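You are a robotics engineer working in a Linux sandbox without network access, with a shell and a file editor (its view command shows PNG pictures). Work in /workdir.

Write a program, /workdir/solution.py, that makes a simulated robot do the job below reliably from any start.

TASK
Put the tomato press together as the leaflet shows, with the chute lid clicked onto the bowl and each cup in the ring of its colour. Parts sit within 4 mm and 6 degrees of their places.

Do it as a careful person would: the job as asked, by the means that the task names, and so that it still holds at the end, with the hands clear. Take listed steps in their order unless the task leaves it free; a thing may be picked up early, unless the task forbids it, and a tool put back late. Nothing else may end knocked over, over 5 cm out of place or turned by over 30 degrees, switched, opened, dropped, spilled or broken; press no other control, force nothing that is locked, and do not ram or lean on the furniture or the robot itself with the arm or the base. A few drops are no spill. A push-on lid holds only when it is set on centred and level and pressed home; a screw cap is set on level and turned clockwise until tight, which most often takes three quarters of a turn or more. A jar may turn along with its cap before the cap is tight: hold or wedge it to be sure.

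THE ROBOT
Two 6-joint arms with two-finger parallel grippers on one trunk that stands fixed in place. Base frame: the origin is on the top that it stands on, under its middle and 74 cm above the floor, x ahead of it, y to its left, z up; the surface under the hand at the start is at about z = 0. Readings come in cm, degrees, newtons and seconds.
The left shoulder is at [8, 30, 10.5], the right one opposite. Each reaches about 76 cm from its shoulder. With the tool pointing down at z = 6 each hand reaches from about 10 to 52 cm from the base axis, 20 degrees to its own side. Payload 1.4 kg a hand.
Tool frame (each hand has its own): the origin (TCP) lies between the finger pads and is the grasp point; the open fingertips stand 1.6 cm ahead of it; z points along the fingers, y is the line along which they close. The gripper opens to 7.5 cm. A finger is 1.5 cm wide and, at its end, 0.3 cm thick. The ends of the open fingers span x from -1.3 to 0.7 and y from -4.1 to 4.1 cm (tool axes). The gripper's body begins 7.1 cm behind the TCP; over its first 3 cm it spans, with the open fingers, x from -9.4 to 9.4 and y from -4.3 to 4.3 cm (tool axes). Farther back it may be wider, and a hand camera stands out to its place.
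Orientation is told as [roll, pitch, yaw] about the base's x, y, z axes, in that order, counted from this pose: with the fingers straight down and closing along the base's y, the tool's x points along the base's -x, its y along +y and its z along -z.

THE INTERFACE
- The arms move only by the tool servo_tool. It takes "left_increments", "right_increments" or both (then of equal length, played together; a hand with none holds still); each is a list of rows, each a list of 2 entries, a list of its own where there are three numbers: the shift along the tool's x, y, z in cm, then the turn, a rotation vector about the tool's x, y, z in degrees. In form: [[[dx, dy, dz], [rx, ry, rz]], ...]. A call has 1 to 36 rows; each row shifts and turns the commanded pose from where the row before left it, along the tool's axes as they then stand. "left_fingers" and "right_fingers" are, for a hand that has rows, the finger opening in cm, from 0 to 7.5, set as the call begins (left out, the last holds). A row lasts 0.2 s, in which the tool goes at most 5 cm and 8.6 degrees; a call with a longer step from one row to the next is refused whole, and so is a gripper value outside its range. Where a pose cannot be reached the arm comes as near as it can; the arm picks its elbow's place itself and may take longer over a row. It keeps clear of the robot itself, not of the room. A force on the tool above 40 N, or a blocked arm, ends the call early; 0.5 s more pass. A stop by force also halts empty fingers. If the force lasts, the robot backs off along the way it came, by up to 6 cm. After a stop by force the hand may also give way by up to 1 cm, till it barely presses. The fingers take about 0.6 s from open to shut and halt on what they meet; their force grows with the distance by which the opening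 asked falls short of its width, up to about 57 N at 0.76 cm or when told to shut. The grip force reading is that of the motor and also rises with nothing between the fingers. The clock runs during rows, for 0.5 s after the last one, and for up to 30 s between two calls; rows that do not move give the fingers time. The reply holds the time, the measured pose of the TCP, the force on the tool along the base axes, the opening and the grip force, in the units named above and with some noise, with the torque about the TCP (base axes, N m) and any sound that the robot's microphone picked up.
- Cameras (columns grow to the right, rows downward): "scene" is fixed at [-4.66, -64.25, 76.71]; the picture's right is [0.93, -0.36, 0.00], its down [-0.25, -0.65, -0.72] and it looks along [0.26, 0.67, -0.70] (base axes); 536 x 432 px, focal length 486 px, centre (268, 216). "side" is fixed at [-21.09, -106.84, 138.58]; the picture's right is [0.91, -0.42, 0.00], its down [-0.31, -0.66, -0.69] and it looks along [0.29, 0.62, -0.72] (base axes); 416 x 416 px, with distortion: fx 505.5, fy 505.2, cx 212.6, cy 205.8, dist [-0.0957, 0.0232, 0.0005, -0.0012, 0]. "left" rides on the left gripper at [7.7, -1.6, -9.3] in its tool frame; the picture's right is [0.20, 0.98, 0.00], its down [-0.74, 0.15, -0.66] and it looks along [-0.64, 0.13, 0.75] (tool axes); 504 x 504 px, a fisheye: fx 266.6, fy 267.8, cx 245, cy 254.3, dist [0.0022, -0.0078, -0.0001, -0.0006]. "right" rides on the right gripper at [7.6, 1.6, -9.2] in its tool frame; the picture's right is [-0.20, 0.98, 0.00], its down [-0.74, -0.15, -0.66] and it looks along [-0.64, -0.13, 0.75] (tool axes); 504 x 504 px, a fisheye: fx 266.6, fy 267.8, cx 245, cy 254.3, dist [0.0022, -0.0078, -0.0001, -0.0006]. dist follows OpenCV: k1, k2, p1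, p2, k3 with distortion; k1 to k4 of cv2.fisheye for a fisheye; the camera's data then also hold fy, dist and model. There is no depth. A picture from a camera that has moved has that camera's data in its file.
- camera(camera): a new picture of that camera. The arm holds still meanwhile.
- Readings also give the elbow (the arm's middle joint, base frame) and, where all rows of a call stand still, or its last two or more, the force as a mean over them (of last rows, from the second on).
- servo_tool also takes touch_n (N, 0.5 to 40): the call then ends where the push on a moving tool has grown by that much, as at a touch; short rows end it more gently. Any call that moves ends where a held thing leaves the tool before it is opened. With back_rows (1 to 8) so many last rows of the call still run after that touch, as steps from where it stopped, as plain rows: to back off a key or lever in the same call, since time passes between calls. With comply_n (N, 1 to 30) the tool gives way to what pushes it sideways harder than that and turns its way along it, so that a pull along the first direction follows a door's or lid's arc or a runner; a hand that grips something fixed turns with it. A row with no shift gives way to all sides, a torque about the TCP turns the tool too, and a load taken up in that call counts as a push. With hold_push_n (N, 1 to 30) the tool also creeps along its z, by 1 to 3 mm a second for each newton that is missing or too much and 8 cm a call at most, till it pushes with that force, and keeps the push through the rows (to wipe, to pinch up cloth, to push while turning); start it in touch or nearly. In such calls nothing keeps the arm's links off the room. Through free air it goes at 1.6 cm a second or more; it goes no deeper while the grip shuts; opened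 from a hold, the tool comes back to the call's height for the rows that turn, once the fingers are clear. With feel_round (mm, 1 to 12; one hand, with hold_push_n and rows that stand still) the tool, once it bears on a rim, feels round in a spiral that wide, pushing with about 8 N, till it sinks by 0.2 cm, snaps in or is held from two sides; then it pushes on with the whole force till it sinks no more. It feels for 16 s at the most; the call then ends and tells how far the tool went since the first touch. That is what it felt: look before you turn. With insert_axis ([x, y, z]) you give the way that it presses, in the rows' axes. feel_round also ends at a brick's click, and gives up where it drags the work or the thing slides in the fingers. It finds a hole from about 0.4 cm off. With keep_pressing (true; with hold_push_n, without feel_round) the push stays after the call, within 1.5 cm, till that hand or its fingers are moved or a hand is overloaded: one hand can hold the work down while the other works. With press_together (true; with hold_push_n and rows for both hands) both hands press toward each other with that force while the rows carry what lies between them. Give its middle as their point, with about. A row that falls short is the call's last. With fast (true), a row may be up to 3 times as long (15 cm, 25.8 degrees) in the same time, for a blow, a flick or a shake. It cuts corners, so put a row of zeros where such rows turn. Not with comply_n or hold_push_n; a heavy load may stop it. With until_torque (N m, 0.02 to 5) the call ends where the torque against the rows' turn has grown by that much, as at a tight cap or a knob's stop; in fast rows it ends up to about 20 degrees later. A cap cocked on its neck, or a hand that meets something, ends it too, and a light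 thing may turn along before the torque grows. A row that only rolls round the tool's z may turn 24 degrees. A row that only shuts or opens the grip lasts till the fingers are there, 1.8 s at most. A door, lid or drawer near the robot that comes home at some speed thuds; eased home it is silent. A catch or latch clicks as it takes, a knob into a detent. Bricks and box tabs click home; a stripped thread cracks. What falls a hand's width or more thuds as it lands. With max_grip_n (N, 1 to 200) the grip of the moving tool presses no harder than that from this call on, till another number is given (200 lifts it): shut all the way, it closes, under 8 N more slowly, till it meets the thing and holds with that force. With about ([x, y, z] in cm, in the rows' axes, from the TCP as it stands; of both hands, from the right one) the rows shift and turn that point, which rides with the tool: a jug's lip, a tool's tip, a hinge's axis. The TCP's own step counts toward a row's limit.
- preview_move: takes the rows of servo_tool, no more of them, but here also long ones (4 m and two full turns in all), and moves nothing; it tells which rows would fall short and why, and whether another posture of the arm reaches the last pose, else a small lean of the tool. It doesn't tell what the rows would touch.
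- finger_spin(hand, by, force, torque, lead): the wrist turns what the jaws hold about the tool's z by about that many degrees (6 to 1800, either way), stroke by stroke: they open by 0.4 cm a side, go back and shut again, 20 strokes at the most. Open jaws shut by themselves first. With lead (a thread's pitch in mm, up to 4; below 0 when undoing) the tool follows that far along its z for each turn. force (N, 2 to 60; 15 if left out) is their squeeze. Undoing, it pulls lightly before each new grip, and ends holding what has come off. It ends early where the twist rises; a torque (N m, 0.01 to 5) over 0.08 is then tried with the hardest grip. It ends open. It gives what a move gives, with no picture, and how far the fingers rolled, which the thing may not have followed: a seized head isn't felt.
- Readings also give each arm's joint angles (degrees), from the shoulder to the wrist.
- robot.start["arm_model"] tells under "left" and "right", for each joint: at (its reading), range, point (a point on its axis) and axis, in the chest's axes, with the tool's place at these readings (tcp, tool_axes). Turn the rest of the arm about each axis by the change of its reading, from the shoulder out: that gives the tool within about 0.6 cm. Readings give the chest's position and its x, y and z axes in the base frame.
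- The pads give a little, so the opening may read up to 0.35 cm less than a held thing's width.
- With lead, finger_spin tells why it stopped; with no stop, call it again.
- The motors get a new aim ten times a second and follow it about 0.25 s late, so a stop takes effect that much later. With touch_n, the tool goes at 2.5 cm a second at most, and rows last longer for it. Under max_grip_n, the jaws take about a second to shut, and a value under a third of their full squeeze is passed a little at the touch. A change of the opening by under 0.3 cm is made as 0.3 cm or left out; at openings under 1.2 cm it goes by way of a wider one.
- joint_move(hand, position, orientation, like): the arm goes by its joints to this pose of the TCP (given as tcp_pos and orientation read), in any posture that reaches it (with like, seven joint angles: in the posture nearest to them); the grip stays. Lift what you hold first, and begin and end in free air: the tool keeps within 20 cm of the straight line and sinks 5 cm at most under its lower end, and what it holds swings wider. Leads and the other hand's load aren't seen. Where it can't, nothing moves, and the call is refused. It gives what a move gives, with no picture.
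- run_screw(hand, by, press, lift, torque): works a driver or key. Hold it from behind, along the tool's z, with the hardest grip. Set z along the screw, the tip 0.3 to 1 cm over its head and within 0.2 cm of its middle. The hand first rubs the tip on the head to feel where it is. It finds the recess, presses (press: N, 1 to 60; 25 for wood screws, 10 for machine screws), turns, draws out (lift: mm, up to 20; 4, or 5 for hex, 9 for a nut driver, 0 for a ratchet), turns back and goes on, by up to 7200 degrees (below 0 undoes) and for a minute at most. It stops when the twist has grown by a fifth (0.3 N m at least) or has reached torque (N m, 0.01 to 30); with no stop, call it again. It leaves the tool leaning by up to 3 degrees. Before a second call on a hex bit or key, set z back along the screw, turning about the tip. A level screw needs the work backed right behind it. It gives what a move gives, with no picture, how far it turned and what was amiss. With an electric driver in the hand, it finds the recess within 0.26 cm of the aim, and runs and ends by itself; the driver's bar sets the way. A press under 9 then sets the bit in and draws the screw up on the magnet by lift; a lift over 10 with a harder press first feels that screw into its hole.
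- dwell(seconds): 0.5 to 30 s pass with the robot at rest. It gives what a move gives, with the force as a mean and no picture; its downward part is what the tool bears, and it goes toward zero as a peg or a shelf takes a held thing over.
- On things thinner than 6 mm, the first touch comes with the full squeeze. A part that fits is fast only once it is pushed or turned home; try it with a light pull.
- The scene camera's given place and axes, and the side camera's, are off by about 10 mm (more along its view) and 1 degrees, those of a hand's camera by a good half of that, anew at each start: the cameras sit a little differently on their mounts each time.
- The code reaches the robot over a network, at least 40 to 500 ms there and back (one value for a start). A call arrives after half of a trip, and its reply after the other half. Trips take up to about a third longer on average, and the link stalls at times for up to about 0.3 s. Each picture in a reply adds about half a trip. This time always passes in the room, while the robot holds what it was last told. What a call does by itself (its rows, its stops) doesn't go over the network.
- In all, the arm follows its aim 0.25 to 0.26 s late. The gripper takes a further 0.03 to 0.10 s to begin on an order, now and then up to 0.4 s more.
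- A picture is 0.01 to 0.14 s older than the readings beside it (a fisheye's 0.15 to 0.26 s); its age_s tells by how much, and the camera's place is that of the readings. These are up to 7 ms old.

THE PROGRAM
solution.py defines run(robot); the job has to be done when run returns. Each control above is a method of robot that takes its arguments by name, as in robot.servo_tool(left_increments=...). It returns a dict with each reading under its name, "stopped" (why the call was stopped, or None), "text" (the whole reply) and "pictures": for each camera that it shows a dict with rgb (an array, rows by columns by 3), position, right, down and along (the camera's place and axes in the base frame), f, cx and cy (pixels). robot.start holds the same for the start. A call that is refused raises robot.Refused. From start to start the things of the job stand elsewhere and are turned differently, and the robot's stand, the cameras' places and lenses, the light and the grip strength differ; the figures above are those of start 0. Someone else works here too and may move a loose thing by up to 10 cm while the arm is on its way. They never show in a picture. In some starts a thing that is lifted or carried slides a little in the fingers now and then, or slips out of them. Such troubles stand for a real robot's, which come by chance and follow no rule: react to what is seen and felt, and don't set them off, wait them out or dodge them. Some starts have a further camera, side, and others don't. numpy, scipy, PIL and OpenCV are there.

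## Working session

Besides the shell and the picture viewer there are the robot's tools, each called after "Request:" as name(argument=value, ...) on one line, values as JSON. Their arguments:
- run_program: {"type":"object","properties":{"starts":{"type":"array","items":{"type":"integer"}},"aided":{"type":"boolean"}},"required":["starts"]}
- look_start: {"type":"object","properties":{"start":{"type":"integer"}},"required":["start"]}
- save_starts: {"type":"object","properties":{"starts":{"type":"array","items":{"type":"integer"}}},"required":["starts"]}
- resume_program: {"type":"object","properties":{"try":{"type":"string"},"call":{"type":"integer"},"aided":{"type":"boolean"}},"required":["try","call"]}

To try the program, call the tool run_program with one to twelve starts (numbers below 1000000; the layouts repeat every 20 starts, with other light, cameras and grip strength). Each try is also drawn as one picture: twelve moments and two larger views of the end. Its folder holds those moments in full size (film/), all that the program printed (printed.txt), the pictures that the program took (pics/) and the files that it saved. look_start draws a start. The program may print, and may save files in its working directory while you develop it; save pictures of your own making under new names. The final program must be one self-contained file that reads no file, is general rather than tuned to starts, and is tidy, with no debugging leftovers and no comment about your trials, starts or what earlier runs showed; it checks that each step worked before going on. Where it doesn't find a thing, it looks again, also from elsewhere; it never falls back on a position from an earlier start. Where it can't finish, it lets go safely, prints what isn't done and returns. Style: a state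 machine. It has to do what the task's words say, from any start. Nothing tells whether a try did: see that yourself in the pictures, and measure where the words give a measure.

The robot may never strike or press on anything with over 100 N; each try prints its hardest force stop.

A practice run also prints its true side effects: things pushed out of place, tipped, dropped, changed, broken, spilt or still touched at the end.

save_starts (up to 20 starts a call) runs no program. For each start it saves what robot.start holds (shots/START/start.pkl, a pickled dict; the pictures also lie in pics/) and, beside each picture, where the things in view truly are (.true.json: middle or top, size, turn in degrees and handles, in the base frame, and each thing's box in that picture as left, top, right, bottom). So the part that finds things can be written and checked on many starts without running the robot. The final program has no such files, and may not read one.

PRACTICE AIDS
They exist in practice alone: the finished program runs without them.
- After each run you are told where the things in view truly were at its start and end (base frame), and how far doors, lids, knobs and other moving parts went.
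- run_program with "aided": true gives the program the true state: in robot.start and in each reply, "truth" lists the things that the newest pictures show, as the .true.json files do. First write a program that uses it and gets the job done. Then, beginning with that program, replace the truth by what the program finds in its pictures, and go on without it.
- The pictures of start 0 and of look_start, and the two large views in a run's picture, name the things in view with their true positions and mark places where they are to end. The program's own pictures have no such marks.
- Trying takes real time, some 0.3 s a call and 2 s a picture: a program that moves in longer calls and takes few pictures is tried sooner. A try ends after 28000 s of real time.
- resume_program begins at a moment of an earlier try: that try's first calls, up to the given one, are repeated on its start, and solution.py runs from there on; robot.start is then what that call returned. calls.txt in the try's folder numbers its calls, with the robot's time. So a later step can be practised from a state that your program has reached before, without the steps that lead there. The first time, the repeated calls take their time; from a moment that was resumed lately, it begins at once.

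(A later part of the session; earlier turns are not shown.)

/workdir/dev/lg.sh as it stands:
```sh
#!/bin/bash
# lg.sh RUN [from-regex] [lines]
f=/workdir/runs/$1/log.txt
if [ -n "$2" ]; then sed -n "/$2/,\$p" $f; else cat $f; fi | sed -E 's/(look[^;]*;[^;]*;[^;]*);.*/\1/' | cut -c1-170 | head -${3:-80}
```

Request:
run_program(starts=[26,27,28,29,30,31,32,33,34,35,36,37], aided=true)

```text
start 26: the program ran to its end; ended at 585 s after 232 calls; force stops 0; side effects: none; picture: runs/022_start26/film.png
truly, at the start (base frame, cm): tomato press base middle [32.5, 18.6, 7.5], turned -88.0 degrees; green skin cup middle [26.5, -1.2, 3.9], turned -86.0 degrees; red sauce cup middle [27.7, -19.9, 3.9], turned -116.0 degrees; press bowl middle [37.6, 55.9, 3.5], turned -86.0 degrees; shaft seal middle [29.8, 43.4, 1.0], turned -175.0 degrees; wiper cage middle [39.4, 40.4, 3.6], turned -86.0 degrees; sieve basket middle [22.6, 56.5, 4.2], turned -86.0 degrees; press auger middle [6.9, -10.8, 3.7], turned 139.0 degrees; feed funnel middle [41.9, -22.4, 2.2], turned -157.0 degrees; tomato pusher middle [23.2, 46.2, 4.4], turned -86.0 degrees; chute lid middle [41.9, -2.8, 4.7], turned -86.0 degrees; green drying tray middle [31.9, 48.3, 0.6], turned -86.0 degrees; white drying tray middle [35.6, -10.6, 0.6], turned -86.0 degrees
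truly, at the end (base frame, cm): tomato press base middle [32.5, 18.6, 7.5], turned -88.0 degrees; green skin cup middle [25.8, 24.1, 4.0], turned -65.0 degrees; red sauce cup middle [26.4, 12.7, 4.0], turned -126.0 degrees; press bowl middle [35.0, 18.8, 13.1], turned -89.0 degrees; shaft seal middle [35.4, 18.7, 11.1], turned 166.0 degrees; wiper cage middle [35.4, 18.8, 13.7], turned -148.0 degrees; sieve basket middle [35.4, 18.6, 14.3], turned -165.0 degrees; press auger middle [35.5, 18.8, 15.6], turned -147.0 degrees; feed funnel middle [35.4, 18.8, 24.5], turned -128.0 degrees; tomato pusher middle [35.5, 18.9, 23.7], turned 140.0 degrees; chute lid middle [35.5, 18.8, 19.7], turned -62.0 degrees; green drying tray middle [31.9, 48.3, 0.6], turned -86.0 degrees; white drying tray middle [35.6, -10.6, 0.6], turned -86.0 degrees; press leaflet middle [60.4, 20.5, 13.3], turned -86.0 degrees
The press is put together.

start 27: the program ran to its end; ended at 612 s after 234 calls; force stops 0; side effects: none; picture: runs/022_start27/film.png
truly, at the start (base frame, cm): tomato press base middle [33.2, 8.8, 7.5], turned -86.0 degrees; green skin cup middle [25.9, -10.5, 3.9], turned 139.0 degrees; red sauce cup middle [25.7, -22.3, 3.9], turned -85.0 degrees; press bowl middle [37.6, 45.9, 3.5], turned -86.0 degrees; shaft seal middle [29.7, 34.4, 1.0], turned -93.0 degrees; wiper cage middle [39.4, 30.4, 3.6], turned -86.0 degrees; sieve basket middle [20.3, 49.3, 4.2], turned -2.0 degrees; press auger middle [23.3, -31.8, 4.1], turned -171.0 degrees; feed funnel middle [41.7, -28.7, 2.2], turned -85.0 degrees; tomato pusher middle [21.9, 37.6, 4.4], turned -37.0 degrees; chute lid middle [40.4, -13.6, 4.7], turned -85.0 degrees; white drying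 tray middle [34.2, -21.6, 0.6], turned -85.0 degrees; green drying tray middle [31.9, 38.3, 0.6], turned -86.0 degrees; press leaflet middle [60.4, 10.5, 13.3], turned -86.0 degrees
truly, at the end (base frame, cm): tomato press base middle [33.2, 8.8, 7.5], turned -86.0 degrees; green skin cup middle [26.4, 14.3, 4.0], turned 173.0 degrees; red sauce cup middle [27.1, 2.7, 4.0], turned -98.0 degrees; press bowl middle [35.7, 9.0, 13.1], turned -87.0 degrees; shaft seal middle [36.2, 9.0, 11.1], turned -105.0 degrees; wiper cage middle [36.1, 9.0, 13.7], turned -88.0 degrees; sieve basket middle [36.2, 9.0, 14.3], turned -144.0 degrees; press auger middle [36.2, 9.0, 15.6], turned -87.0 degrees; feed funnel middle [36.1, 9.0, 24.5], turned -81.0 degrees; tomato pusher middle [36.2, 8.9, 23.7], turned -31.0 degrees; chute lid middle [36.1, 9.0, 19.7], turned -78.0 degrees; green drying tray middle [31.9, 38.3, 0.6], turned -86.0 degrees; white drying tray middle [34.2, -21.6, 0.6], turned -85.0 degrees; press leaflet middle [60.4, 10.5, 13.3], turned -86.0 degrees
The press is put together.

start 28: the program ran to its end; ended at 560 s after 241 calls; force stops 0; side effects: none; picture: runs/022_start28/film.png
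truly, at the start (base frame, cm): tomato press base middle [33.2, 18.8, 7.5], turned -86.0 degrees; green skin cup middle [25.9, -7.4, 3.9], turned 85.0 degrees; red sauce cup middle [30.6, -19.0, 3.9], turned 130.0 degrees; press bowl middle [35.8, 56.2, 3.5], turned -92.0 degrees; shaft seal middle [19.0, 40.7, 1.0], turned -38.0 degrees; wiper cage middle [36.2, 40.6, 3.6], turned -92.0 degrees; sieve basket middle [19.4, 60.5, 4.2], turned -51.0 degrees; press auger middle [10.6, -11.3, 3.7], turned -142.0 degrees; feed funnel middle [46.0, -21.7, 2.2], turned 152.0 degrees; tomato pusher middle [20.6, 47.8, 4.4], turned -92.0 degrees; chute lid middle [39.2, -4.6, 4.7], turned 149.0 degrees; press leaflet middle [59.8, 26.9, 13.3], turned -87.0 degrees; white drying tray middle [35.6, -10.6, 0.6], turned -86.0 degrees; green drying tray middle [29.4, 49.2, 0.6], turned -92.0 degrees
truly, at the end (base frame, cm): tomato press base middle [33.2, 18.8, 7.5], turned -86.0 degrees; green skin cup middle [26.5, 24.1, 4.0], turned 116.0 degrees; red sauce cup middle [27.2, 12.7, 4.0], turned 141.0 degrees; press bowl middle [35.8, 19.0, 13.1], turned -87.0 degrees; shaft seal middle [36.2, 19.0, 11.1], turned -13.0 degrees; wiper cage middle [36.4, 19.0, 13.7], turned -147.0 degrees; sieve basket middle [36.3, 19.0, 14.3], turned -130.0 degrees; press auger middle [36.2, 19.1, 15.6], turned -86.0 degrees; feed funnel middle [36.2, 19.0, 24.5], turned 162.0 degrees; tomato pusher middle [36.2, 19.0, 23.7], turned 120.0 degrees; chute lid middle [36.2, 19.0, 19.7], turned 174.0 degrees; green drying tray middle [29.4, 49.2, 0.6], turned -92.0 degrees; press leaflet middle [59.8, 26.9, 13.3], turned -87.0 degrees; white drying tray middle [35.6, -10.6, 0.6], turned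 -86.0 degrees
seal: it isn't in the fingers
The press is put together.

start 29: the program ran to its end; ended at 575 s after 240 calls; force stops 0; side effects: none; picture: runs/022_start29/film.png
truly, at the start (base frame, cm): tomato press base middle [33.2, 8.8, 7.5], turned -86.0 degrees; green skin cup middle [27.5, -10.7, 3.9], turned 22.0 degrees; red sauce cup middle [25.9, -20.6, 3.9], turned -90.0 degrees; press bowl middle [36.2, 46.1, 3.5], turned -85.0 degrees; shaft seal middle [25.7, 27.3, 1.0], turned 31.0 degrees; wiper cage middle [38.4, 30.6, 3.6], turned -85.0 degrees; sieve basket middle [20.9, 48.5, 4.2], turned -16.0 degrees; press auger middle [23.4, -31.9, 4.1], turned -58.0 degrees; feed funnel middle [36.2, -30.3, 2.2], turned 87.0 degrees; tomato pusher middle [22.0, 36.0, 4.4], turned -85.0 degrees; chute lid middle [41.2, -13.2, 4.7], turned -90.0 degrees; white drying tray middle [34.4, -20.6, 0.6], turned -90.0 degrees; green drying tray middle [30.7, 38.4, 0.6], turned -85.0 degrees; press leaflet middle [60.4, 10.5, 13.3], turned -86.0 degrees
truly, at the end (base frame, cm): tomato press base middle [33.2, 8.8, 7.5], turned -86.0 degrees; green skin cup middle [26.4, 14.2, 4.0], turned 53.0 degrees; red sauce cup middle [27.1, 2.7, 4.0], turned -85.0 degrees; press bowl middle [35.8, 9.0, 13.1], turned -87.0 degrees; shaft seal middle [36.2, 9.0, 11.1], turned 109.0 degrees; wiper cage middle [36.4, 9.0, 13.7], turned -87.0 degrees; sieve basket middle [36.3, 8.9, 14.3], turned -157.0 degrees; press auger middle [36.3, 9.0, 15.6], turned -25.0 degrees; feed funnel middle [36.3, 9.1, 24.5], turned 109.0 degrees; tomato pusher middle [36.2, 9.0, 23.7], turned -77.0 degrees; chute lid middle [36.3, 9.0, 19.7], turned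 -84.0 degrees; green drying tray middle [30.7, 38.4, 0.6], turned -85.0 degrees; white drying tray middle [34.4, -20.6, 0.6], turned -90.0 degrees; press leaflet middle [60.4, 10.5, 13.3], turned -86.0 degrees
The press is put together.

start 30: the program ran to its end; ended at 613 s after 221 calls; force stops 0; side effects: none; picture: runs/022_start30/film.png
truly, at the start (base frame, cm): tomato press base middle [38.2, -26.2, 7.5], turned -86.0 degrees; green skin cup middle [35.7, -43.9, 3.9], turned 93.0 degrees; red sauce cup middle [13.1, -59.6, 3.5], turned -35.0 degrees; press bowl middle [40.0, 11.8, 3.5], turned -84.0 degrees; shaft seal middle [30.2, -7.7, 1.0], turned 89.0 degrees; wiper cage middle [42.1, -5.1, 3.6], turned 30.0 degrees; sieve basket middle [25.0, 11.8, 4.2], turned -84.0 degrees; press auger middle [33.9, -59.1, 4.1], turned 136.0 degrees; feed funnel middle [52.3, -62.9, 2.2], turned 31.0 degrees; tomato pusher middle [23.7, -0.1, 4.4], turned -40.0 degrees; chute lid middle [46.9, -47.8, 4.7], turned -86.0 degrees; white drying tray middle [40.6, -55.6, 0.6], turned -86.0 degrees; green drying tray middle [34.6, 4.0, 0.6], turned -84.0 degrees
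truly, at the end (base frame, cm): tomato press base middle [38.2, -26.2, 7.5], turned -86.0 degrees; green skin cup middle [31.5, -20.9, 4.0], turned 140.0 degrees; red sauce cup middle [32.3, -32.3, 4.0], turned 64.0 degrees; press bowl middle [40.8, -26.0, 13.1], turned -87.0 degrees; shaft seal middle [41.2, -26.0, 11.1], turned 28.0 degrees; wiper cage middle [41.3, -25.9, 13.7], turned 34.0 degrees; sieve basket middle [41.2, -25.9, 14.3], turned -128.0 degrees; press auger middle [41.3, -26.0, 15.6], turned -147.0 degrees; feed funnel middle [41.2, -25.9, 24.5], turned 55.0 degrees; tomato pusher middle [41.2, -25.8, 23.7], turned -122.0 degrees; chute lid middle [41.3, -25.9, 19.7], turned -54.0 degrees; white drying tray middle [40.6, -55.6, 0.6], turned -86.0 degrees; green drying tray middle [34.7, 4.0, 0.6], turned -84.0 degrees; press leaflet middle [65.4, -24.5, 13.3], turned -86.0 degrees
The press is put together.

start 31: the program ran to its end; ended at 625 s after 241 calls; force stops 0; side effects: none; picture: runs/022_start31/film.png
truly, at the start (base frame, cm): tomato press base middle [31.8, 8.9, 7.5], turned -88.0 degrees; green skin cup middle [24.1, -12.7, 3.9], turned -88.0 degrees; red sauce cup middle [24.5, -22.7, 3.9], turned -88.0 degrees; press bowl middle [37.3, 46.1, 3.5], turned -88.0 degrees; shaft seal middle [27.8, 28.1, 1.0], turned -178.0 degrees; wiper cage middle [38.7, 30.5, 3.6], turned -88.0 degrees; sieve basket middle [22.3, 47.2, 4.2], turned -88.0 degrees; press auger middle [28.4, -34.7, 4.1], turned 31.0 degrees; feed funnel middle [43.5, -33.2, 2.2], turned -50.0 degrees; tomato pusher middle [20.3, 36.7, 4.4], turned 81.0 degrees; chute lid middle [39.5, -14.7, 4.7], turned -88.0 degrees; white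 drying tray middle [33.0, -22.3, 0.6], turned -88.0 degrees; green drying tray middle [31.4, 38.7, 0.6], turned -88.0 degrees; press leaflet middle [60.6, 4.1, 13.3], turned -86.0 degrees
truly, at the end (base frame, cm): tomato press base middle [31.8, 8.9, 7.5], turned -88.0 degrees; green skin cup middle [25.1, 14.4, 4.0], turned -73.0 degrees; red sauce cup middle [25.7, 2.9, 4.0], turned -103.0 degrees; press bowl middle [34.2, 9.0, 13.1], turned -89.0 degrees; shaft seal middle [34.7, 9.0, 11.1], turned -110.0 degrees; wiper cage middle [34.5, 9.1, 13.7], turned -88.0 degrees; sieve basket middle [34.7, 9.1, 14.3], turned 134.0 degrees; press auger middle [34.8, 9.0, 15.6], turned 151.0 degrees; feed funnel middle [34.6, 9.1, 24.5], turned -45.0 degrees; tomato pusher middle [34.6, 9.0, 23.7], turned 78.0 degrees; chute lid middle [34.7, 9.0, 19.7], turned -70.0 degrees; green drying tray middle [31.4, 38.7, 0.6], turned -88.0 degrees; white drying tray middle [33.0, -22.3, 0.6], turned -88.0 degrees
funnel: it isn't where it was
The press is put together.

start 32: the program ran to its end; ended at 577 s after 235 calls; force stops 0; side effects: none; picture: runs/022_start32/film.png
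truly, at the start (base frame, cm): tomato press base middle [27.0, 18.9, 7.5], turned -87.0 degrees; green skin cup middle [29.2, -3.6, 3.9], turned -137.0 degrees; red sauce cup middle [31.8, -15.5, 3.9], turned -77.0 degrees; press bowl middle [37.6, 55.9, 3.5], turned -86.0 degrees; shaft seal middle [23.9, 40.0, 1.0], turned 170.0 degrees; wiper cage middle [35.4, 40.8, 3.6], turned -23.0 degrees; sieve basket middle [22.6, 56.5, 4.2], turned -86.0 degrees; press auger middle [29.5, -24.5, 4.1], turned -82.0 degrees; feed funnel middle [46.2, -23.6, 2.2], turned -5.0 degrees; tomato pusher middle [21.1, 47.5, 4.4], turned -78.0 degrees; chute lid middle [42.6, -7.3, 4.7], turned 5.0 degrees; white drying tray middle [36.6, -13.4, 0.6], turned -82.0 degrees; press leaflet middle [60.4, 20.6, 13.3], turned -86.0 degrees; green drying tray middle [31.9, 48.3, 0.6], turned -86.0 degrees
truly, at the end (base frame, cm): tomato press base middle [27.0, 18.9, 7.5], turned -87.0 degrees; green skin cup middle [20.4, 24.4, 4.0], turned -145.0 degrees; red sauce cup middle [21.0, 13.0, 4.0], turned -72.0 degrees; press bowl middle [29.6, 19.1, 13.1], turned -88.0 degrees; shaft seal middle [30.0, 19.1, 11.1], turned 48.0 degrees; wiper cage middle [30.1, 19.0, 13.7], turned -87.0 degrees; sieve basket middle [29.9, 19.3, 14.3], turned -177.0 degrees; press auger middle [30.0, 19.0, 15.6], turned -88.0 degrees; feed funnel middle [30.0, 19.1, 24.5], turned 102.0 degrees; tomato pusher middle [29.9, 19.1, 23.7], turned 130.0 degrees; chute lid middle [30.0, 19.1, 19.7], turned 4.0 degrees; green drying tray middle [31.9, 48.3, 0.6], turned -86.0 degrees; white drying tray middle [36.6, -13.4, 0.6], turned -82.0 degrees; press leaflet middle [60.4, 20.6, 13.3], turned -86.0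 degrees
The press is put together.

start 33: the program ran to its end; ended at 627 s after 237 calls; force stops 0; side effects: none; picture: runs/022_start33/film.png
truly, at the start (base frame, cm): tomato press base middle [32.0, 8.5, 7.5], turned -87.0 degrees; green skin cup middle [24.1, -13.2, 3.9], turned -81.0 degrees; red sauce cup middle [25.7, -23.1, 3.9], turned -81.0 degrees; press bowl middle [36.4, 48.3, 3.5], turned -87.0 degrees; shaft seal middle [22.4, 30.3, 1.0], turned -87.0 degrees; wiper cage middle [33.2, 30.8, 3.6], turned -123.0 degrees; sieve basket middle [21.0, 52.0, 4.2], turned -2.0 degrees; press auger middle [25.1, -35.5, 4.1], turned -171.0 degrees; feed funnel middle [38.6, -28.3, 2.2], turned -65.0 degrees; tomato pusher middle [20.3, 37.6, 4.4], turned 137.0 degrees; chute lid middle [39.7, -13.4, 4.7], turned -81.0 degrees; white drying tray middle [34.1, -21.8, 0.6], turned -81.0 degrees; green drying tray middle [30.7, 40.8, 0.6], turned -87.0 degrees; press leaflet middle [60.1, 15.8, 13.3], turned -90.0 degrees
truly, at the end (base frame, cm): tomato press base middle [32.0, 8.5, 7.5], turned -87.0 degrees; green skin cup middle [25.3, 13.9, 4.0], turned -71.0 degrees; red sauce cup middle [25.9, 2.5, 4.0], turned -94.0 degrees; press bowl middle [34.5, 8.7, 13.1], turned -88.0 degrees; shaft seal middle [35.1, 8.6, 11.1], turned -37.0 degrees; wiper cage middle [35.0, 8.7, 13.7], turned -87.0 degrees; sieve basket middle [35.1, 8.5, 14.3], turned -128.0 degrees; press auger middle [35.0, 8.6, 15.6], turned -27.0 degrees; feed funnel middle [34.9, 8.8, 24.5], turned -55.0 degrees; tomato pusher middle [34.9, 8.8, 23.7], turned 139.0 degrees; chute lid middle [35.0, 8.7, 19.7], turned -73.0 degrees; white drying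 tray middle [34.1, -21.8, 0.6], turned -81.0 degrees; green drying tray middle [30.7, 40.8, 0.6], turned -87.0 degrees; press leaflet middle [60.1, 15.8, 13.3], turned -90.0 degrees
The press is put together.

start 34: the program ran to its end; ended at 572 s after 221 calls; force stops 0; side effects: none; picture: runs/022_start34/film.png
truly, at the start (base frame, cm): tomato press base middle [33.9, -21.2, 7.5], turned -87.0 degrees; green skin cup middle [24.7, -45.6, 3.9], turned -76.0 degrees; red sauce cup middle [30.1, -64.8, 3.9], turned -64.0 degrees; press bowl middle [38.1, 16.4, 3.5], turned -89.0 degrees; shaft seal middle [28.6, 0.2, 1.0], turned 30.0 degrees; wiper cage middle [39.2, 0.8, 3.6], turned -89.0 degrees; sieve basket middle [23.1, 17.8, 4.2], turned -89.0 degrees; press auger middle [7.4, -59.5, 3.7], turned 38.0 degrees; feed funnel middle [41.9, -57.5, 2.2], turned -83.0 degrees; tomato pusher middle [19.8, 7.6, 4.4], turned 166.0 degrees; chute lid middle [40.1, -44.5, 4.7], turned -76.0 degrees; white drying tray middle [35.3, -53.3, 0.6], turned -76.0 degrees; green drying tray middle [32.1, 9.1, 0.6], turned -89.0 degrees
truly, at the end (base frame, cm): tomato press base middle [33.9, -21.2, 7.5], turned -87.0 degrees; green skin cup middle [27.2, -15.7, 4.0], turned -6.0 degrees; red sauce cup middle [27.7, -27.2, 4.0], turned 24.0 degrees; press bowl middle [36.5, -21.0, 13.1], turned -88.0 degrees; shaft seal middle [36.8, -21.0, 11.1], turned 38.0 degrees; wiper cage middle [37.0, -21.0, 13.7], turned -88.0 degrees; sieve basket middle [36.7, -21.1, 14.3], turned -158.0 degrees; press auger middle [37.0, -21.0, 15.6], turned -148.0 degrees; feed funnel middle [36.9, -21.0, 24.5], turned -28.0 degrees; tomato pusher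 middle [36.8, -21.0, 23.7], turned 102.0 degrees; chute lid middle [37.0, -21.0, 19.7], turned -31.0 degrees; white drying tray middle [35.3, -53.3, 0.6], turned -76.0 degrees; press leaflet middle [59.4, -20.3, 13.3], turned -91.0 degrees; green drying tray middle [32.1, 9.1, 0.6], turned -89.0 degrees
The press is put together.

start 35: the program ran to its end; ended at 547 s after 241 calls; force stops 0; side effects: none; picture: runs/022_start35/film.png
truly, at the start (base frame, cm): tomato press base middle [33.2, 18.8, 7.5], turned -86.0 degrees; green skin cup middle [25.7, -1.4, 3.9], turned -141.0 degrees; red sauce cup middle [17.9, -15.3, 3.5], turned 68.0 degrees; press bowl middle [37.2, 57.0, 3.5], turned -86.0 degrees; shaft seal middle [23.4, 36.0, 1.0], turned -50.0 degrees; wiper cage middle [41.2, 40.6, 3.6], turned 173.0 degrees; sieve basket middle [22.1, 57.6, 4.2], turned -86.0 degrees; press auger middle [28.7, -16.2, 4.1], turned 75.0 degrees; feed funnel middle [40.0, -21.2, 2.2], turned -92.0 degrees; tomato pusher middle [24.6, 46.7, 4.4], turned -84.0 degrees; chute lid middle [42.5, -3.4, 4.7], turned -82.0 degrees; white drying tray middle [36.8, -11.7, 0.6], turned -82.0 degrees; press leaflet middle [60.4, 20.5, 13.3], turned -86.0 degrees; green drying tray middle [31.5, 49.4, 0.6], turned -86.0 degrees
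truly, at the end (base frame, cm): tomato press base middle [33.2, 18.8, 7.5], turned -86.0 degrees; green skin cup middle [26.6, 24.1, 4.0], turned -110.0 degrees; red sauce cup middle [27.2, 12.5, 4.0], turned 147.0 degrees; press bowl middle [35.8, 19.0, 13.1], turned -87.0 degrees; shaft seal middle [36.2, 19.0, 11.1], turned -24.0 degrees; wiper cage middle [36.4, 18.9, 13.7], turned 153.0 degrees; sieve basket middle [36.3, 19.1, 14.3], turned -169.0 degrees; feed funnel middle [36.2, 19.1, 24.5], turned -70.0 degrees; tomato pusher middle [36.2, 19.0, 23.7], turned 151.0 degrees; chute lid middle [36.2, 19.0, 19.7], turned -64.0 degrees; green drying tray middle [31.5, 49.4, 0.6], turned -86.0 degrees; press leaflet middle [60.4, 20.5, 13.3], turned -86.0 degrees; white drying tray middle [36.8, -11.7, 0.6], turned -82.0 degrees
The press is put together.

start 36: the program ran to its end; ended at 739 s after 283 calls; force stops 0; side effects: none; picture: runs/022_start36/film.png
truly, at the start (base frame, cm): tomato press base middle [38.2, -26.2, 7.5], turned -86.0 degrees; green skin cup middle [35.3, -46.2, 3.9], turned 172.0 degrees; red sauce cup middle [12.5, -56.9, 3.5], turned 176.0 degrees; press bowl middle [43.1, 13.3, 3.6], turned -131.0 degrees; shaft seal middle [35.1, -8.8, 1.0], turned 90.0 degrees; wiper cage middle [44.4, -4.6, 3.6], turned -86.0 degrees; sieve basket middle [27.6, 11.5, 4.2], turned -86.0 degrees; press auger middle [33.2, -69.3, 4.1], turned -10.0 degrees; feed funnel middle [45.0, -66.0, 2.2], turned 86.0 degrees; tomato pusher middle [27.9, -8.7, 4.4], turned 48.0 degrees; chute lid middle [47.5, -48.7, 4.7], turned -85.0 degrees; green drying tray middle [36.9, 3.3, 0.6], turned -86.0 degrees; white drying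 tray middle [41.4, -56.7, 0.6], turned -85.0 degrees
truly, at the end (base frame, cm): tomato press base middle [38.2, -26.2, 7.5], turned -86.0 degrees; green skin cup middle [31.5, -20.9, 4.0], turned -152.0 degrees; red sauce cup middle [32.2, -32.4, 4.0], turned -85.0 degrees; press bowl middle [40.7, -26.0, 13.1], turned -86.0 degrees; shaft seal middle [41.2, -26.0, 11.1], turned 70.0 degrees; wiper cage middle [41.2, -26.1, 13.7], turned -87.0 degrees; sieve basket middle [41.2, -26.2, 14.3], turned -141.0 degrees; press auger middle [41.2, -25.9, 15.6], turned 34.0 degrees; feed funnel middle [41.1, -26.0, 24.5], turned 135.0 degrees; tomato pusher middle [41.1, -26.0, 23.7], turned 65.0 degrees; chute lid middle [41.1, -26.0, 19.7], turned -59.0 degrees; white drying tray middle [41.4, -56.7, 0.6], turned -85.0 degrees; green drying tray middle [36.9, 3.3, 0.6], turned -86.0 degrees; press leaflet middle [65.2, -25.9, 13.3], turned -90.0 degrees
green cup: it isn't where it was
bowl: no grip takes it from where it is to its seat
seal: it left the fingers over its seat
seal: it isn't to be seen on its seat
seal: the fingers met it
The press is put together.

start 37: the program ran to its end; ended at 595 s after 248 calls; force stops 0; side effects: none; picture: runs/022_start37/film.png
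truly, at the start (base frame, cm): tomato press base middle [35.4, 13.9, 7.5], turned -89.0 degrees; green skin cup middle [26.0, -4.6, 3.9], turned 27.0 degrees; red sauce cup middle [26.5, -22.7, 3.9], turned 179.0 degrees; press bowl middle [37.9, 52.4, 3.5], turned -84.0 degrees; shaft seal middle [28.6, 30.3, 1.0], turned -107.0 degrees; wiper cage middle [39.4, 35.4, 3.6], turned -86.0 degrees; sieve basket middle [20.8, 53.7, 4.2], turned -26.0 degrees; press auger middle [17.5, -20.9, 3.7], turned -87.0 degrees; feed funnel middle [41.2, -24.2, 2.2], turned -137.0 degrees; tomato pusher middle [23.2, 41.2, 4.4], turned -86.0 degrees; chute lid middle [41.9, -7.8, 4.7], turned -86.0 degrees; white drying tray middle [35.6, -15.6, 0.6], turned -86.0 degrees; green drying tray middle [31.9, 43.3, 0.6], turned -86.0 degrees; press leaflet middle [60.6, 16.1, 13.3], turned -87.0 degrees
truly, at the end (base frame, cm): tomato press base middle [35.4, 13.9, 7.5], turned -89.0 degrees; green skin cup middle [29.0, 19.5, 4.0], turned 59.0 degrees; red sauce cup middle [29.2, 8.1, 4.0], turned 172.0 degrees; press bowl middle [38.1, 14.0, 13.1], turned -90.0 degrees; shaft seal middle [38.4, 14.0, 11.1], turned -38.0 degrees; wiper cage middle [38.5, 13.9, 13.7], turned -150.0 degrees; sieve basket middle [38.2, 14.0, 14.3], turned -150.0 degrees; press auger middle [38.5, 14.0, 15.6], turned -28.0 degrees; feed funnel middle [38.5, 14.1, 24.5], turned -107.0 degrees; tomato pusher middle [38.5, 14.1, 23.7], turned 134.0 degrees; chute lid middle [38.5, 14.0, 19.7], turned -77.0 degrees; green drying tray middle [31.9, 43.3, 0.6], turned -86.0 degrees; white drying tray middle [35.6, -15.6, 0.6], turned -86.0 degrees; press leaflet middle [60.6, 16.1, 13.3], turned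 -87.0 degrees
The press is put together.
```

```bash
cd /workdir; ls runs/022_start31 | grep -v -e '^look' -e '^state' | head -20; grep -n "off seat" runs/022_start31/log.txt | grep -v inhand | head -30; grep -n "truth" runs/022_start31/log.txt | tail -30
```

```text
calls.txt
film
film.png
lags.jsonl
log.txt
pics
printed.txt
solution.py
55:     off seat 0.08 0.02 0.08 tilt 0.4 yaw -90.1
97:     off seat 0.02 -0.16 0.09 tilt 0.1 yaw -150.1
138:     off seat -0.04 -0.15 0.03 tilt 0.2 yaw -0.3
184:     off seat 0.06 0.04 -0.17 tilt 0.5 yaw -19.9
229:     off seat -0.03 -0.11 0.03 tilt 0.5 yaw -120.3
270:     off seat -0.13 -0.11 0.08 tilt 0.4 yaw -170.6
311:     off seat -0.01 0.02 0.05 tilt 0.1 yaw 59.8
360:     off seat -0.03 -0.10 -0.04 tilt 0.1 yaw -130.1
414:     off seat 0.01 -0.01 0.01 tilt 0.7 yaw 9.9
455:     off seat -0.06 0.05 0.00 tilt 0.8 yaw 80.1
241:     truth -38.61 -11.16 4.20 [0.4, 8.0] tilt 0 yaw 0.0 | est -38.55 -11.06 4.14 yaw -32
248:     truth -38.60 -10.96 6.00 [2.2, 9.8] tilt 0 yaw 0.0 | est -38.57 -10.95 5.89 yaw -32
253:     truth 0.10 -0.00 23.00 [18.8, 27.1] tilt 4 yaw -139.0 | est 0.11 -0.09 22.84 yaw -170
260:     truth 0.10 -0.10 16.50 [12.6, 20.3] tilt 0 yaw -139.0 | est 0.09 -0.22 16.38 yaw -171
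271:     truth -0.20 -0.19 14.30 [10.5, 18.1] tilt 0 yaw -139.0 | est -0.15 -0.22 14.26 yaw -170
278:     truth 43.45 -7.92 4.10 [0.4, 7.8] tilt 0 yaw 119.0 | est 43.51 -8.08 4.00 yaw -62
283:     truth 43.45 -7.92 4.10 [0.4, 7.8] tilt 0 yaw 119.0 | est 43.51 -8.08 3.99 yaw -61
290:     truth 43.55 -8.02 6.00 [2.3, 9.8] tilt 0 yaw 119.0 | est 43.72 -8.15 5.77 yaw -61
295:     truth -0.21 -0.29 21.00 [17.1, 24.9] tilt 3 yaw -122.0 | est -0.23 -0.19 20.84 yaw 60
301:     truth 0.10 -0.10 19.00 [15.1, 22.8] tilt 2 yaw -122.0 | est 0.15 0.02 18.81 yaw 60
312:     truth 0.00 0.00 15.60 [11.9, 19.3] tilt 0 yaw -121.0 | est 0.00 0.02 15.50 yaw 60
319:     truth 23.85 3.87 4.70 [0.4, 8.9] tilt 0 yaw 0.0 | est 23.87 3.74 4.54 yaw -148
324:     truth 23.85 3.87 4.70 [0.4, 8.9] tilt 0 yaw 0.0 | est 23.86 3.75 4.54 yaw -148
333:     truth 23.75 3.68 6.10 [1.8, 10.4] tilt 0 yaw 0.0 | est 23.82 3.67 5.93 yaw -148
338:     truth -0.11 -0.29 26.20 [21.9, 30.5] tilt 1 yaw 17.0 | est -0.12 -0.37 26.02 yaw -130
345:     truth 0.00 -0.10 21.70 [17.4, 25.9] tilt 0 yaw 17.0 | est -0.06 -0.21 21.47 yaw -130
361:     truth 0.00 -0.10 19.70 [15.4, 23.9] tilt 0 yaw 18.0 | est -0.04 -0.19 19.50 yaw -131
367:     truth 35.46 0.86 2.20 [0.4, 4.0] tilt 0 yaw 42.0 | est 42.51 7.29 2.13 yaw -153
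377:     truth 35.46 0.86 2.20 [0.4, 4.0] tilt 0 yaw 42.0 | est 35.53 0.94 2.00 yaw -121
382:     truth 35.46 0.86 2.20 [0.4, 4.0] tilt 0 yaw 42.0 | est 35.55 0.88 1.98 yaw -121
393:     truth 35.46 0.86 4.20 [2.3, 6.1] tilt 1 yaw 42.0 | est 35.42 0.90 4.16 yaw -121
398:     truth -0.20 -0.19 28.00 [26.1, 29.9] tilt 1 yaw 42.0 | est -0.21 -0.17 27.93 yaw -121
404:     truth -0.10 -0.09 26.80 [24.9, 28.7] tilt 1 yaw 42.0 | est -0.16 -0.11 26.67 yaw -121
415:     truth -0.10 -0.19 24.50 [22.7, 26.3] tilt 0 yaw 42.0 | est -0.12 -0.17 24.39 yaw -121
421:     truth -28.18 -13.52 4.40 [0.4, 8.3] tilt 0 yaw 169.0 | est -28.18 -13.49 4.21 yaw -47
426:     truth -28.18 -13.52 4.40 [0.4, 8.3] tilt 0 yaw 169.0 | est -28.20 -13.46 4.20 yaw -47
433:     truth -28.19 -13.62 6.20 [2.3, 10.2] tilt 0 yaw 169.0 | est -28.14 -13.43 6.14 yaw -47
438:     truth 0.50 -0.22 30.70 [26.8, 34.7] tilt 0 yaw 165.0 | est 0.40 -0.27 30.60 yaw -51
444:     truth 0.20 -0.21 29.40 [25.4, 33.4] tilt 0 yaw 165.0 | est 0.11 -0.20 29.30 yaw -51
456:     truth -0.00 -0.20 23.70 [19.7, 27.6] tilt 0 yaw 166.0 | est -0.04 -0.17 23.58 yaw -50
```

```bash
cd /workdir && cat src/d_parts.py | sed -n 1,64p; dev/lg.sh 022_start36 'choose.*seal' 75 | cut -c1-230
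```

```text
# ---------------------------------------------------------------- the things of the job
# Each has its origin in the middle of its foot. The base has its own on the shaft's axis, y toward the posts.

RING = np.array([5.77, -9.43, 1.26])


def base_shape():
    housing = [(0, 1.26), (6.49, 1.26), (5.92, 8.86), (5.55, 9.9), (1.38, 9.9), (1.38, 11.5), (1.18, 11.72),
               (0.63, 11.72), (0.63, 14.34), (0.27, 15.0), (0, 15.0)]
    solids = [Lathe(housing, soft=(2, 5, 6)),
              prism([(x, y - 3.0) for x, y in rounded(10.55, 11.05, 3.14, 4)], (0.45, 1.26))]
    for s in (-1, 1):
        solids += [disc(r, pose(None, RING * [s, 1, 1])) for r in (3.9, 3.49, 3.23)]
        solids.append(box((0.74 * s, 1.69 * s), (5.93, 7.59), (9.92, 11.68)))
    return solids + [box((-1.7, 1.7), (5.5, 7.6), (1.26, 9.9), drawn=False)]


def cup_shape():
    return [Lathe([(0, 0), (2.88, 0), (3.03, 0.15), (3.36, 7.0), (3.16, 7.0), (2.86, 0.33), (0, 0.33)], soft=(1, 2))]


def bowl_shape():
    wall = [(1.46, 0), (5.27, 0), (5.5, 0.23), (5.5, 6.2), (5.15, 6.2), (5.15, 0.5), (1.46, 0.5)]
    spouts = [Lathe([(0, 0), (0.66, 0), (0.66, 3.73), (0, 3.73)],
                    pose(rot_z(a)) @ pose(rot_y(100.3), (5.4, 0, 1.75)), soft=(1,)) for a in (-122, -58)]
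    return [Lathe(wall, soft=(1, 2)), *spouts, box((-0.55, 0.55), (5.45, 7.2), (0.2, 1.5))]


def seal_shape():
    return [Lathe([(1.45, 0), (2.22, 0), (2.2, 0.8), (1.99, 1.15), (1.45, 1.15)], soft=(2,))]


def cage_shape():
    rings = [Lathe([(4.58, 5.56), (4.97, 5.56), (4.97, 6.38), (4.58, 6.38)]),
             Lathe([(3.97, 0), (5.07, 0), (5.07, 0.47), (3.97, 0.47)])]
    return rings + [box((4.56, 4.89), (-0.38, 0.38), (0.47, 5.56), pose(rot_z(a))) for a in range(0, 360, 60)]


def sieve_shape():
    return [Lathe([(2.47, 0), (3.08, 0), (3.08, 0.42), (3.41, 0.42), (4.38, 6.65), (4.43, 6.65), (4.43, 7.6),
                   (4.01, 7.6), (4.01, 6.65), (3.08, 0.43), (2.47, 0.43)], soft=(4, 5))]


def auger_shape():
    core = [(0, 0), (2.55, 0), (2.55, 2.89), (1.68, 4.62), (0.76, 4.99), (0.76, 7.27), (0.63, 7.4), (0, 7.4)]
    flights = [Rib(helix([(2.57, 0.46), (2.57, 3.16), (2.01, 4.22)], a, a + 468), 0.285) for a in (0, 180)]
    return [Lathe(core, soft=(2, 5)), *flights]


def lid_shape():
    return [Lathe([(5.53, 0), (5.8, 0), (5.78, 3.03), (5.46, 3.45), (2.43, 3.45), (2.43, 8.5), (2.03, 8.5),
                   (2.03, 3.1), (5.53, 2.8)], hard=(2, 3))]


def funnel_shape():
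    return [Lathe([(2.55, 0), (2.85, 0), (2.85, 1.33), (5.38, 3.6), (4.98, 3.6), (2.81, 1.58), (2.12, 1.58),
                   (2.12, 1.28), (2.55, 1.28)])]


def pusher_shape():
    return [Lathe([(0, 0), (1.62, 0), (1.92, 0.3), (1.92, 4.59), (2.53, 4.59), (2.53, 4.99), (1.28, 4.99),
                   (1.28, 7.66), (1.04, 7.9), (0, 7.9)], soft=(1, 2, 7, 8))]


choose #106 seal 777s
  plan right tilt 14 drop 0.3 cost 16.0
reach #106 seal 780s
    move#107 r n23 err -0.13 -0.11 0.02 dq 0.4 F [0.5, 0.7, 2.5] w 5.5
  look26#108 r True seal 0.83/107 d0.21 a0.2; green cup 0.90/50 d0.10 a0.3; base 0.75/153 d0.12 a0.2
     truth -17.57 -4.88 1.00 [0.4, 1.6] tilt 0 yaw 175.0 | est -17.50 -5.16 1.02 yaw -148
  plan right tilt 14 drop 0.3 cost 16.2
grasp #108 seal 802s
    move#109 r n4 err -0.00 0.09 0.18 dq 0.3 F [0.6, 0.1, 2.4] w 5.5
  look27#110 r True seal 0.81/109 d0.13 a0.0; green cup 0.93/33 d0.04 a0.1; base 0.72/144 d0.09 a0.2
     truth -17.57 -4.88 1.00 [0.4, 1.6] tilt 0 yaw 175.0 | est -17.52 -5.16 1.04 yaw -148
    move#111 r n3 err -0.02 0.02 0.11 dq 0.2 F [-0.3, 0.7, 2.6] w 5.5
    move#112 r n4 err 0.02 -0.06 0.08 dq 0.2 F [0.0, 0.0, 2.4] w 5.5 push 0
    fingers 4.00 -> 4.02 1.5
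    move#114 r n5 err -0.06 -0.01 -0.04 dq 0.1 F [0.8, 1.4, -3.4] w 4.0
  look28#115 r True seal 0.73/103 d0.18 a3.5; green cup 0.92/34 d0.05 a0.1; base 0.70/149 d0.06 a0.2
     inhand -0.02 0.10 -0.14 3.32 1.89 -0.16 | off seat -17.43 -5.27 -8.15 tilt 3.6 yaw -148.6
     truth -17.47 -4.89 2.80 [2.1, 3.4] tilt 0 yaw 176.0 | est -17.46 -5.25 2.85 yaw -149
carry #115 seal 826s
    ## servo_tool {} heard: thud
    move#116 r n26 err -0.11 -0.11 0.07 dq 0.3 F [0.5, 1.0, 1.9] w 4.0
  look29#117 r False seal 0.22/101 d0.04 a0.2 MISS; green cup 0.73/50 d0.25 a0.2; red cup 0.66/59 d0.29 a0.2
     inhand -0.02 0.10 -0.14 3.32 1.89 -0.16 | off seat 0.04 -0.17 7.05 tilt 0.2 yaw 169.7
     truth -12.26 -2.04 1.90 [1.2, 2.5] tilt 2 yaw 160.0 | est 0.04 -0.17 18.05 yaw 170
  plan right tilt 14 drop 0.0 cost 16.2
lost #117 seal 843s
!! seal: it left the fingers over its seat
release #117 seal 843s
    fingers 5.24 -> 5.2 0.2
    move#119 r n4 err 0.04 0.01 0.06 dq 0.1 F [-7.6, -0.2, -6.0] w 5.2 push 0
check #119 seal 849s
  look30#120 r False seal 0.31/51 d0.73 a1.2 MISS; green cup 0.54/35 d0.03 a0.0; red cup 0.69/54 d0.08 a0.1
     off seat 0.00 0.00 0.00 tilt 0.0 yaw 169.7
     truth -12.26 -2.04 1.90 [1.2, 2.5] tilt 2 yaw 160.0 | est 0.00 0.00 11.00 yaw 170
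    move#121 r n4 err 0.03 0.06 0.34 dq 0.6 F [-0.7, 0.2, -3.2] w 5.2
  look31#122 r False seal 0.28/60 d0.30 a0.8 MISS; base 0.76/75 d0.07 a0.3; bowl 0.77/221 d0.04 a0.1
     off seat 0.00 0.00 0.00 tilt 0.0 yaw 169.7
     truth -12.26 -2.04 1.90 [1.2, 2.5] tilt 2 yaw 160.0 | est 0.00 -0.00 11.00 yaw 170
!! seal: it isn't to be seen on its seat
seek #122 seal 860s
    find seal {'fallen': True} False 
    move#123 r n12 err 0.14 0.05 -0.10 dq 0.3 F [1.8, -0.6, 4.2] w 5.2
  look32#124 r None green cup 0.71/73 d0.14 a0.3; red cup 0.75/73 d0.06 a0.1; base 0.74/230 d0.11 a0.1
     truth -12.26 -2.04 1.90 [1.2, 2.5] tilt 2 yaw 160.0 | est 0.00 0.02 11.00 yaw 170
    find seal {'fallen': True} True 41.45 -14.21 0.42 tilt 0
choose #124 seal 877s
  plan right tilt 14 drop 0.3 cost 21.2
reach #124 seal 878s
    move#125 r n29 err 0.49 -0.52 1.05 dq 2.3 F [-3.9, -3.1, 3.8] w 5.5
  look33#126 r True seal 0.68/31 d0.99 a0.0; seal 0.76/109 d1.12 a0.5; green cup 0.81/46 d0.35 a0.7
     truth -12.26 -2.04 1.90 [1.2, 2.5] tilt 2 yaw 160.0 | est -12.18 -2.15 1.79 yaw -65
  plan right tilt 18 drop 0.3 cost 18.7
grasp #126 seal 896s
    move#127 r n4 err 1.75 -1.21 1.90 dq 6.1 F [5.2, 2.1, 15.5] w 5.54
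  look34#128 r True seal 0.78/111 d0.18 a0.2; green cup 0.80/61 d0.03 a0.3; base 0.83/181 d0.07 a0.3
     truth -12.26 -2.04 1.90 [1.2, 2.5] tilt 2 yaw 160.0 | est -12.18 -2.14 1.78 yaw -65
    move#129 r n7 err 1.87 -1.22 2.40 dq 7.2 F [4.7, 1.3, 19.3] w 5.56
    move#130 r n7 err 1.87 -1.74 2.28 dq 8.5 F [3.9, 1.8, 19.9] w 5.56
    move#131 r n7 err 1.88 -1.83 2.21 dq 8.7 F [2.7, 1.1, 21.4] w 5.56
    move#132 r n7 err 1.87 -2.00 2.10 dq 9.3 F [2.8, 1.6, 22.0] w 5.56
    move#133 r n9 err 1.99 -2.18 3.22 dq 10.5 F [4.2, 4.7, 28.4] w 5.56 push 0
    move#134 r n8 err 0.63 -1.14 -0.40 dq 3.6 F [-1.0, -1.4, 7.8] w 5.52 push 0
!! seal: the fingers met it
reach #134 seal 944s
    move#135 r n3 err 0.46 -0.85 -0.33 dq 2.9 F [4.2, -0.1, 6.3] w 5.52
  look35#137 r True seal 0.77/108 d0.21 a0.2; green cup 0.79/38 d0.04 a0.1; base 0.80/203 d0.11 a0.3
     truth -12.26 -2.04 1.90 [1.2, 2.5] tilt 2 yaw 159.0 | est -12.17 -2.14 1.78 yaw -65
    move#138 r n30 err -0.20 -0.09 -0.03 dq 0.6 F [-1.0, 0.2, 1.9] w 5.5
  plan right tilt 14 drop 0.3 cost 19.3
grasp #138 seal 964s
    move#139 r n4 err 0.07 0.13 -0.00 dq 0.3 F [0.9, 0.0, 2.4] w 5.5
  look36#140 r True seal 0.74/109 d0.17 a0.2; green cup 0.84/77 d0.04 a0.3; base 0.74/135 d0.10 a0.2
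     truth -12.26 -2.04 1.90 [1.2, 2.5] tilt 2 yaw 159.0 | est -12.19 -2.14 1.79 yaw -65
    move#141 r n3 err 0.08 0.01 0.04 dq 0.2 F [0.2, -0.5, 3.3] w 5.5
    move#142 r n4 err 0.07 0.10 -0.07 dq 0.2 F [0.7, -0.1, 2.6] w 5.5 push 0
```

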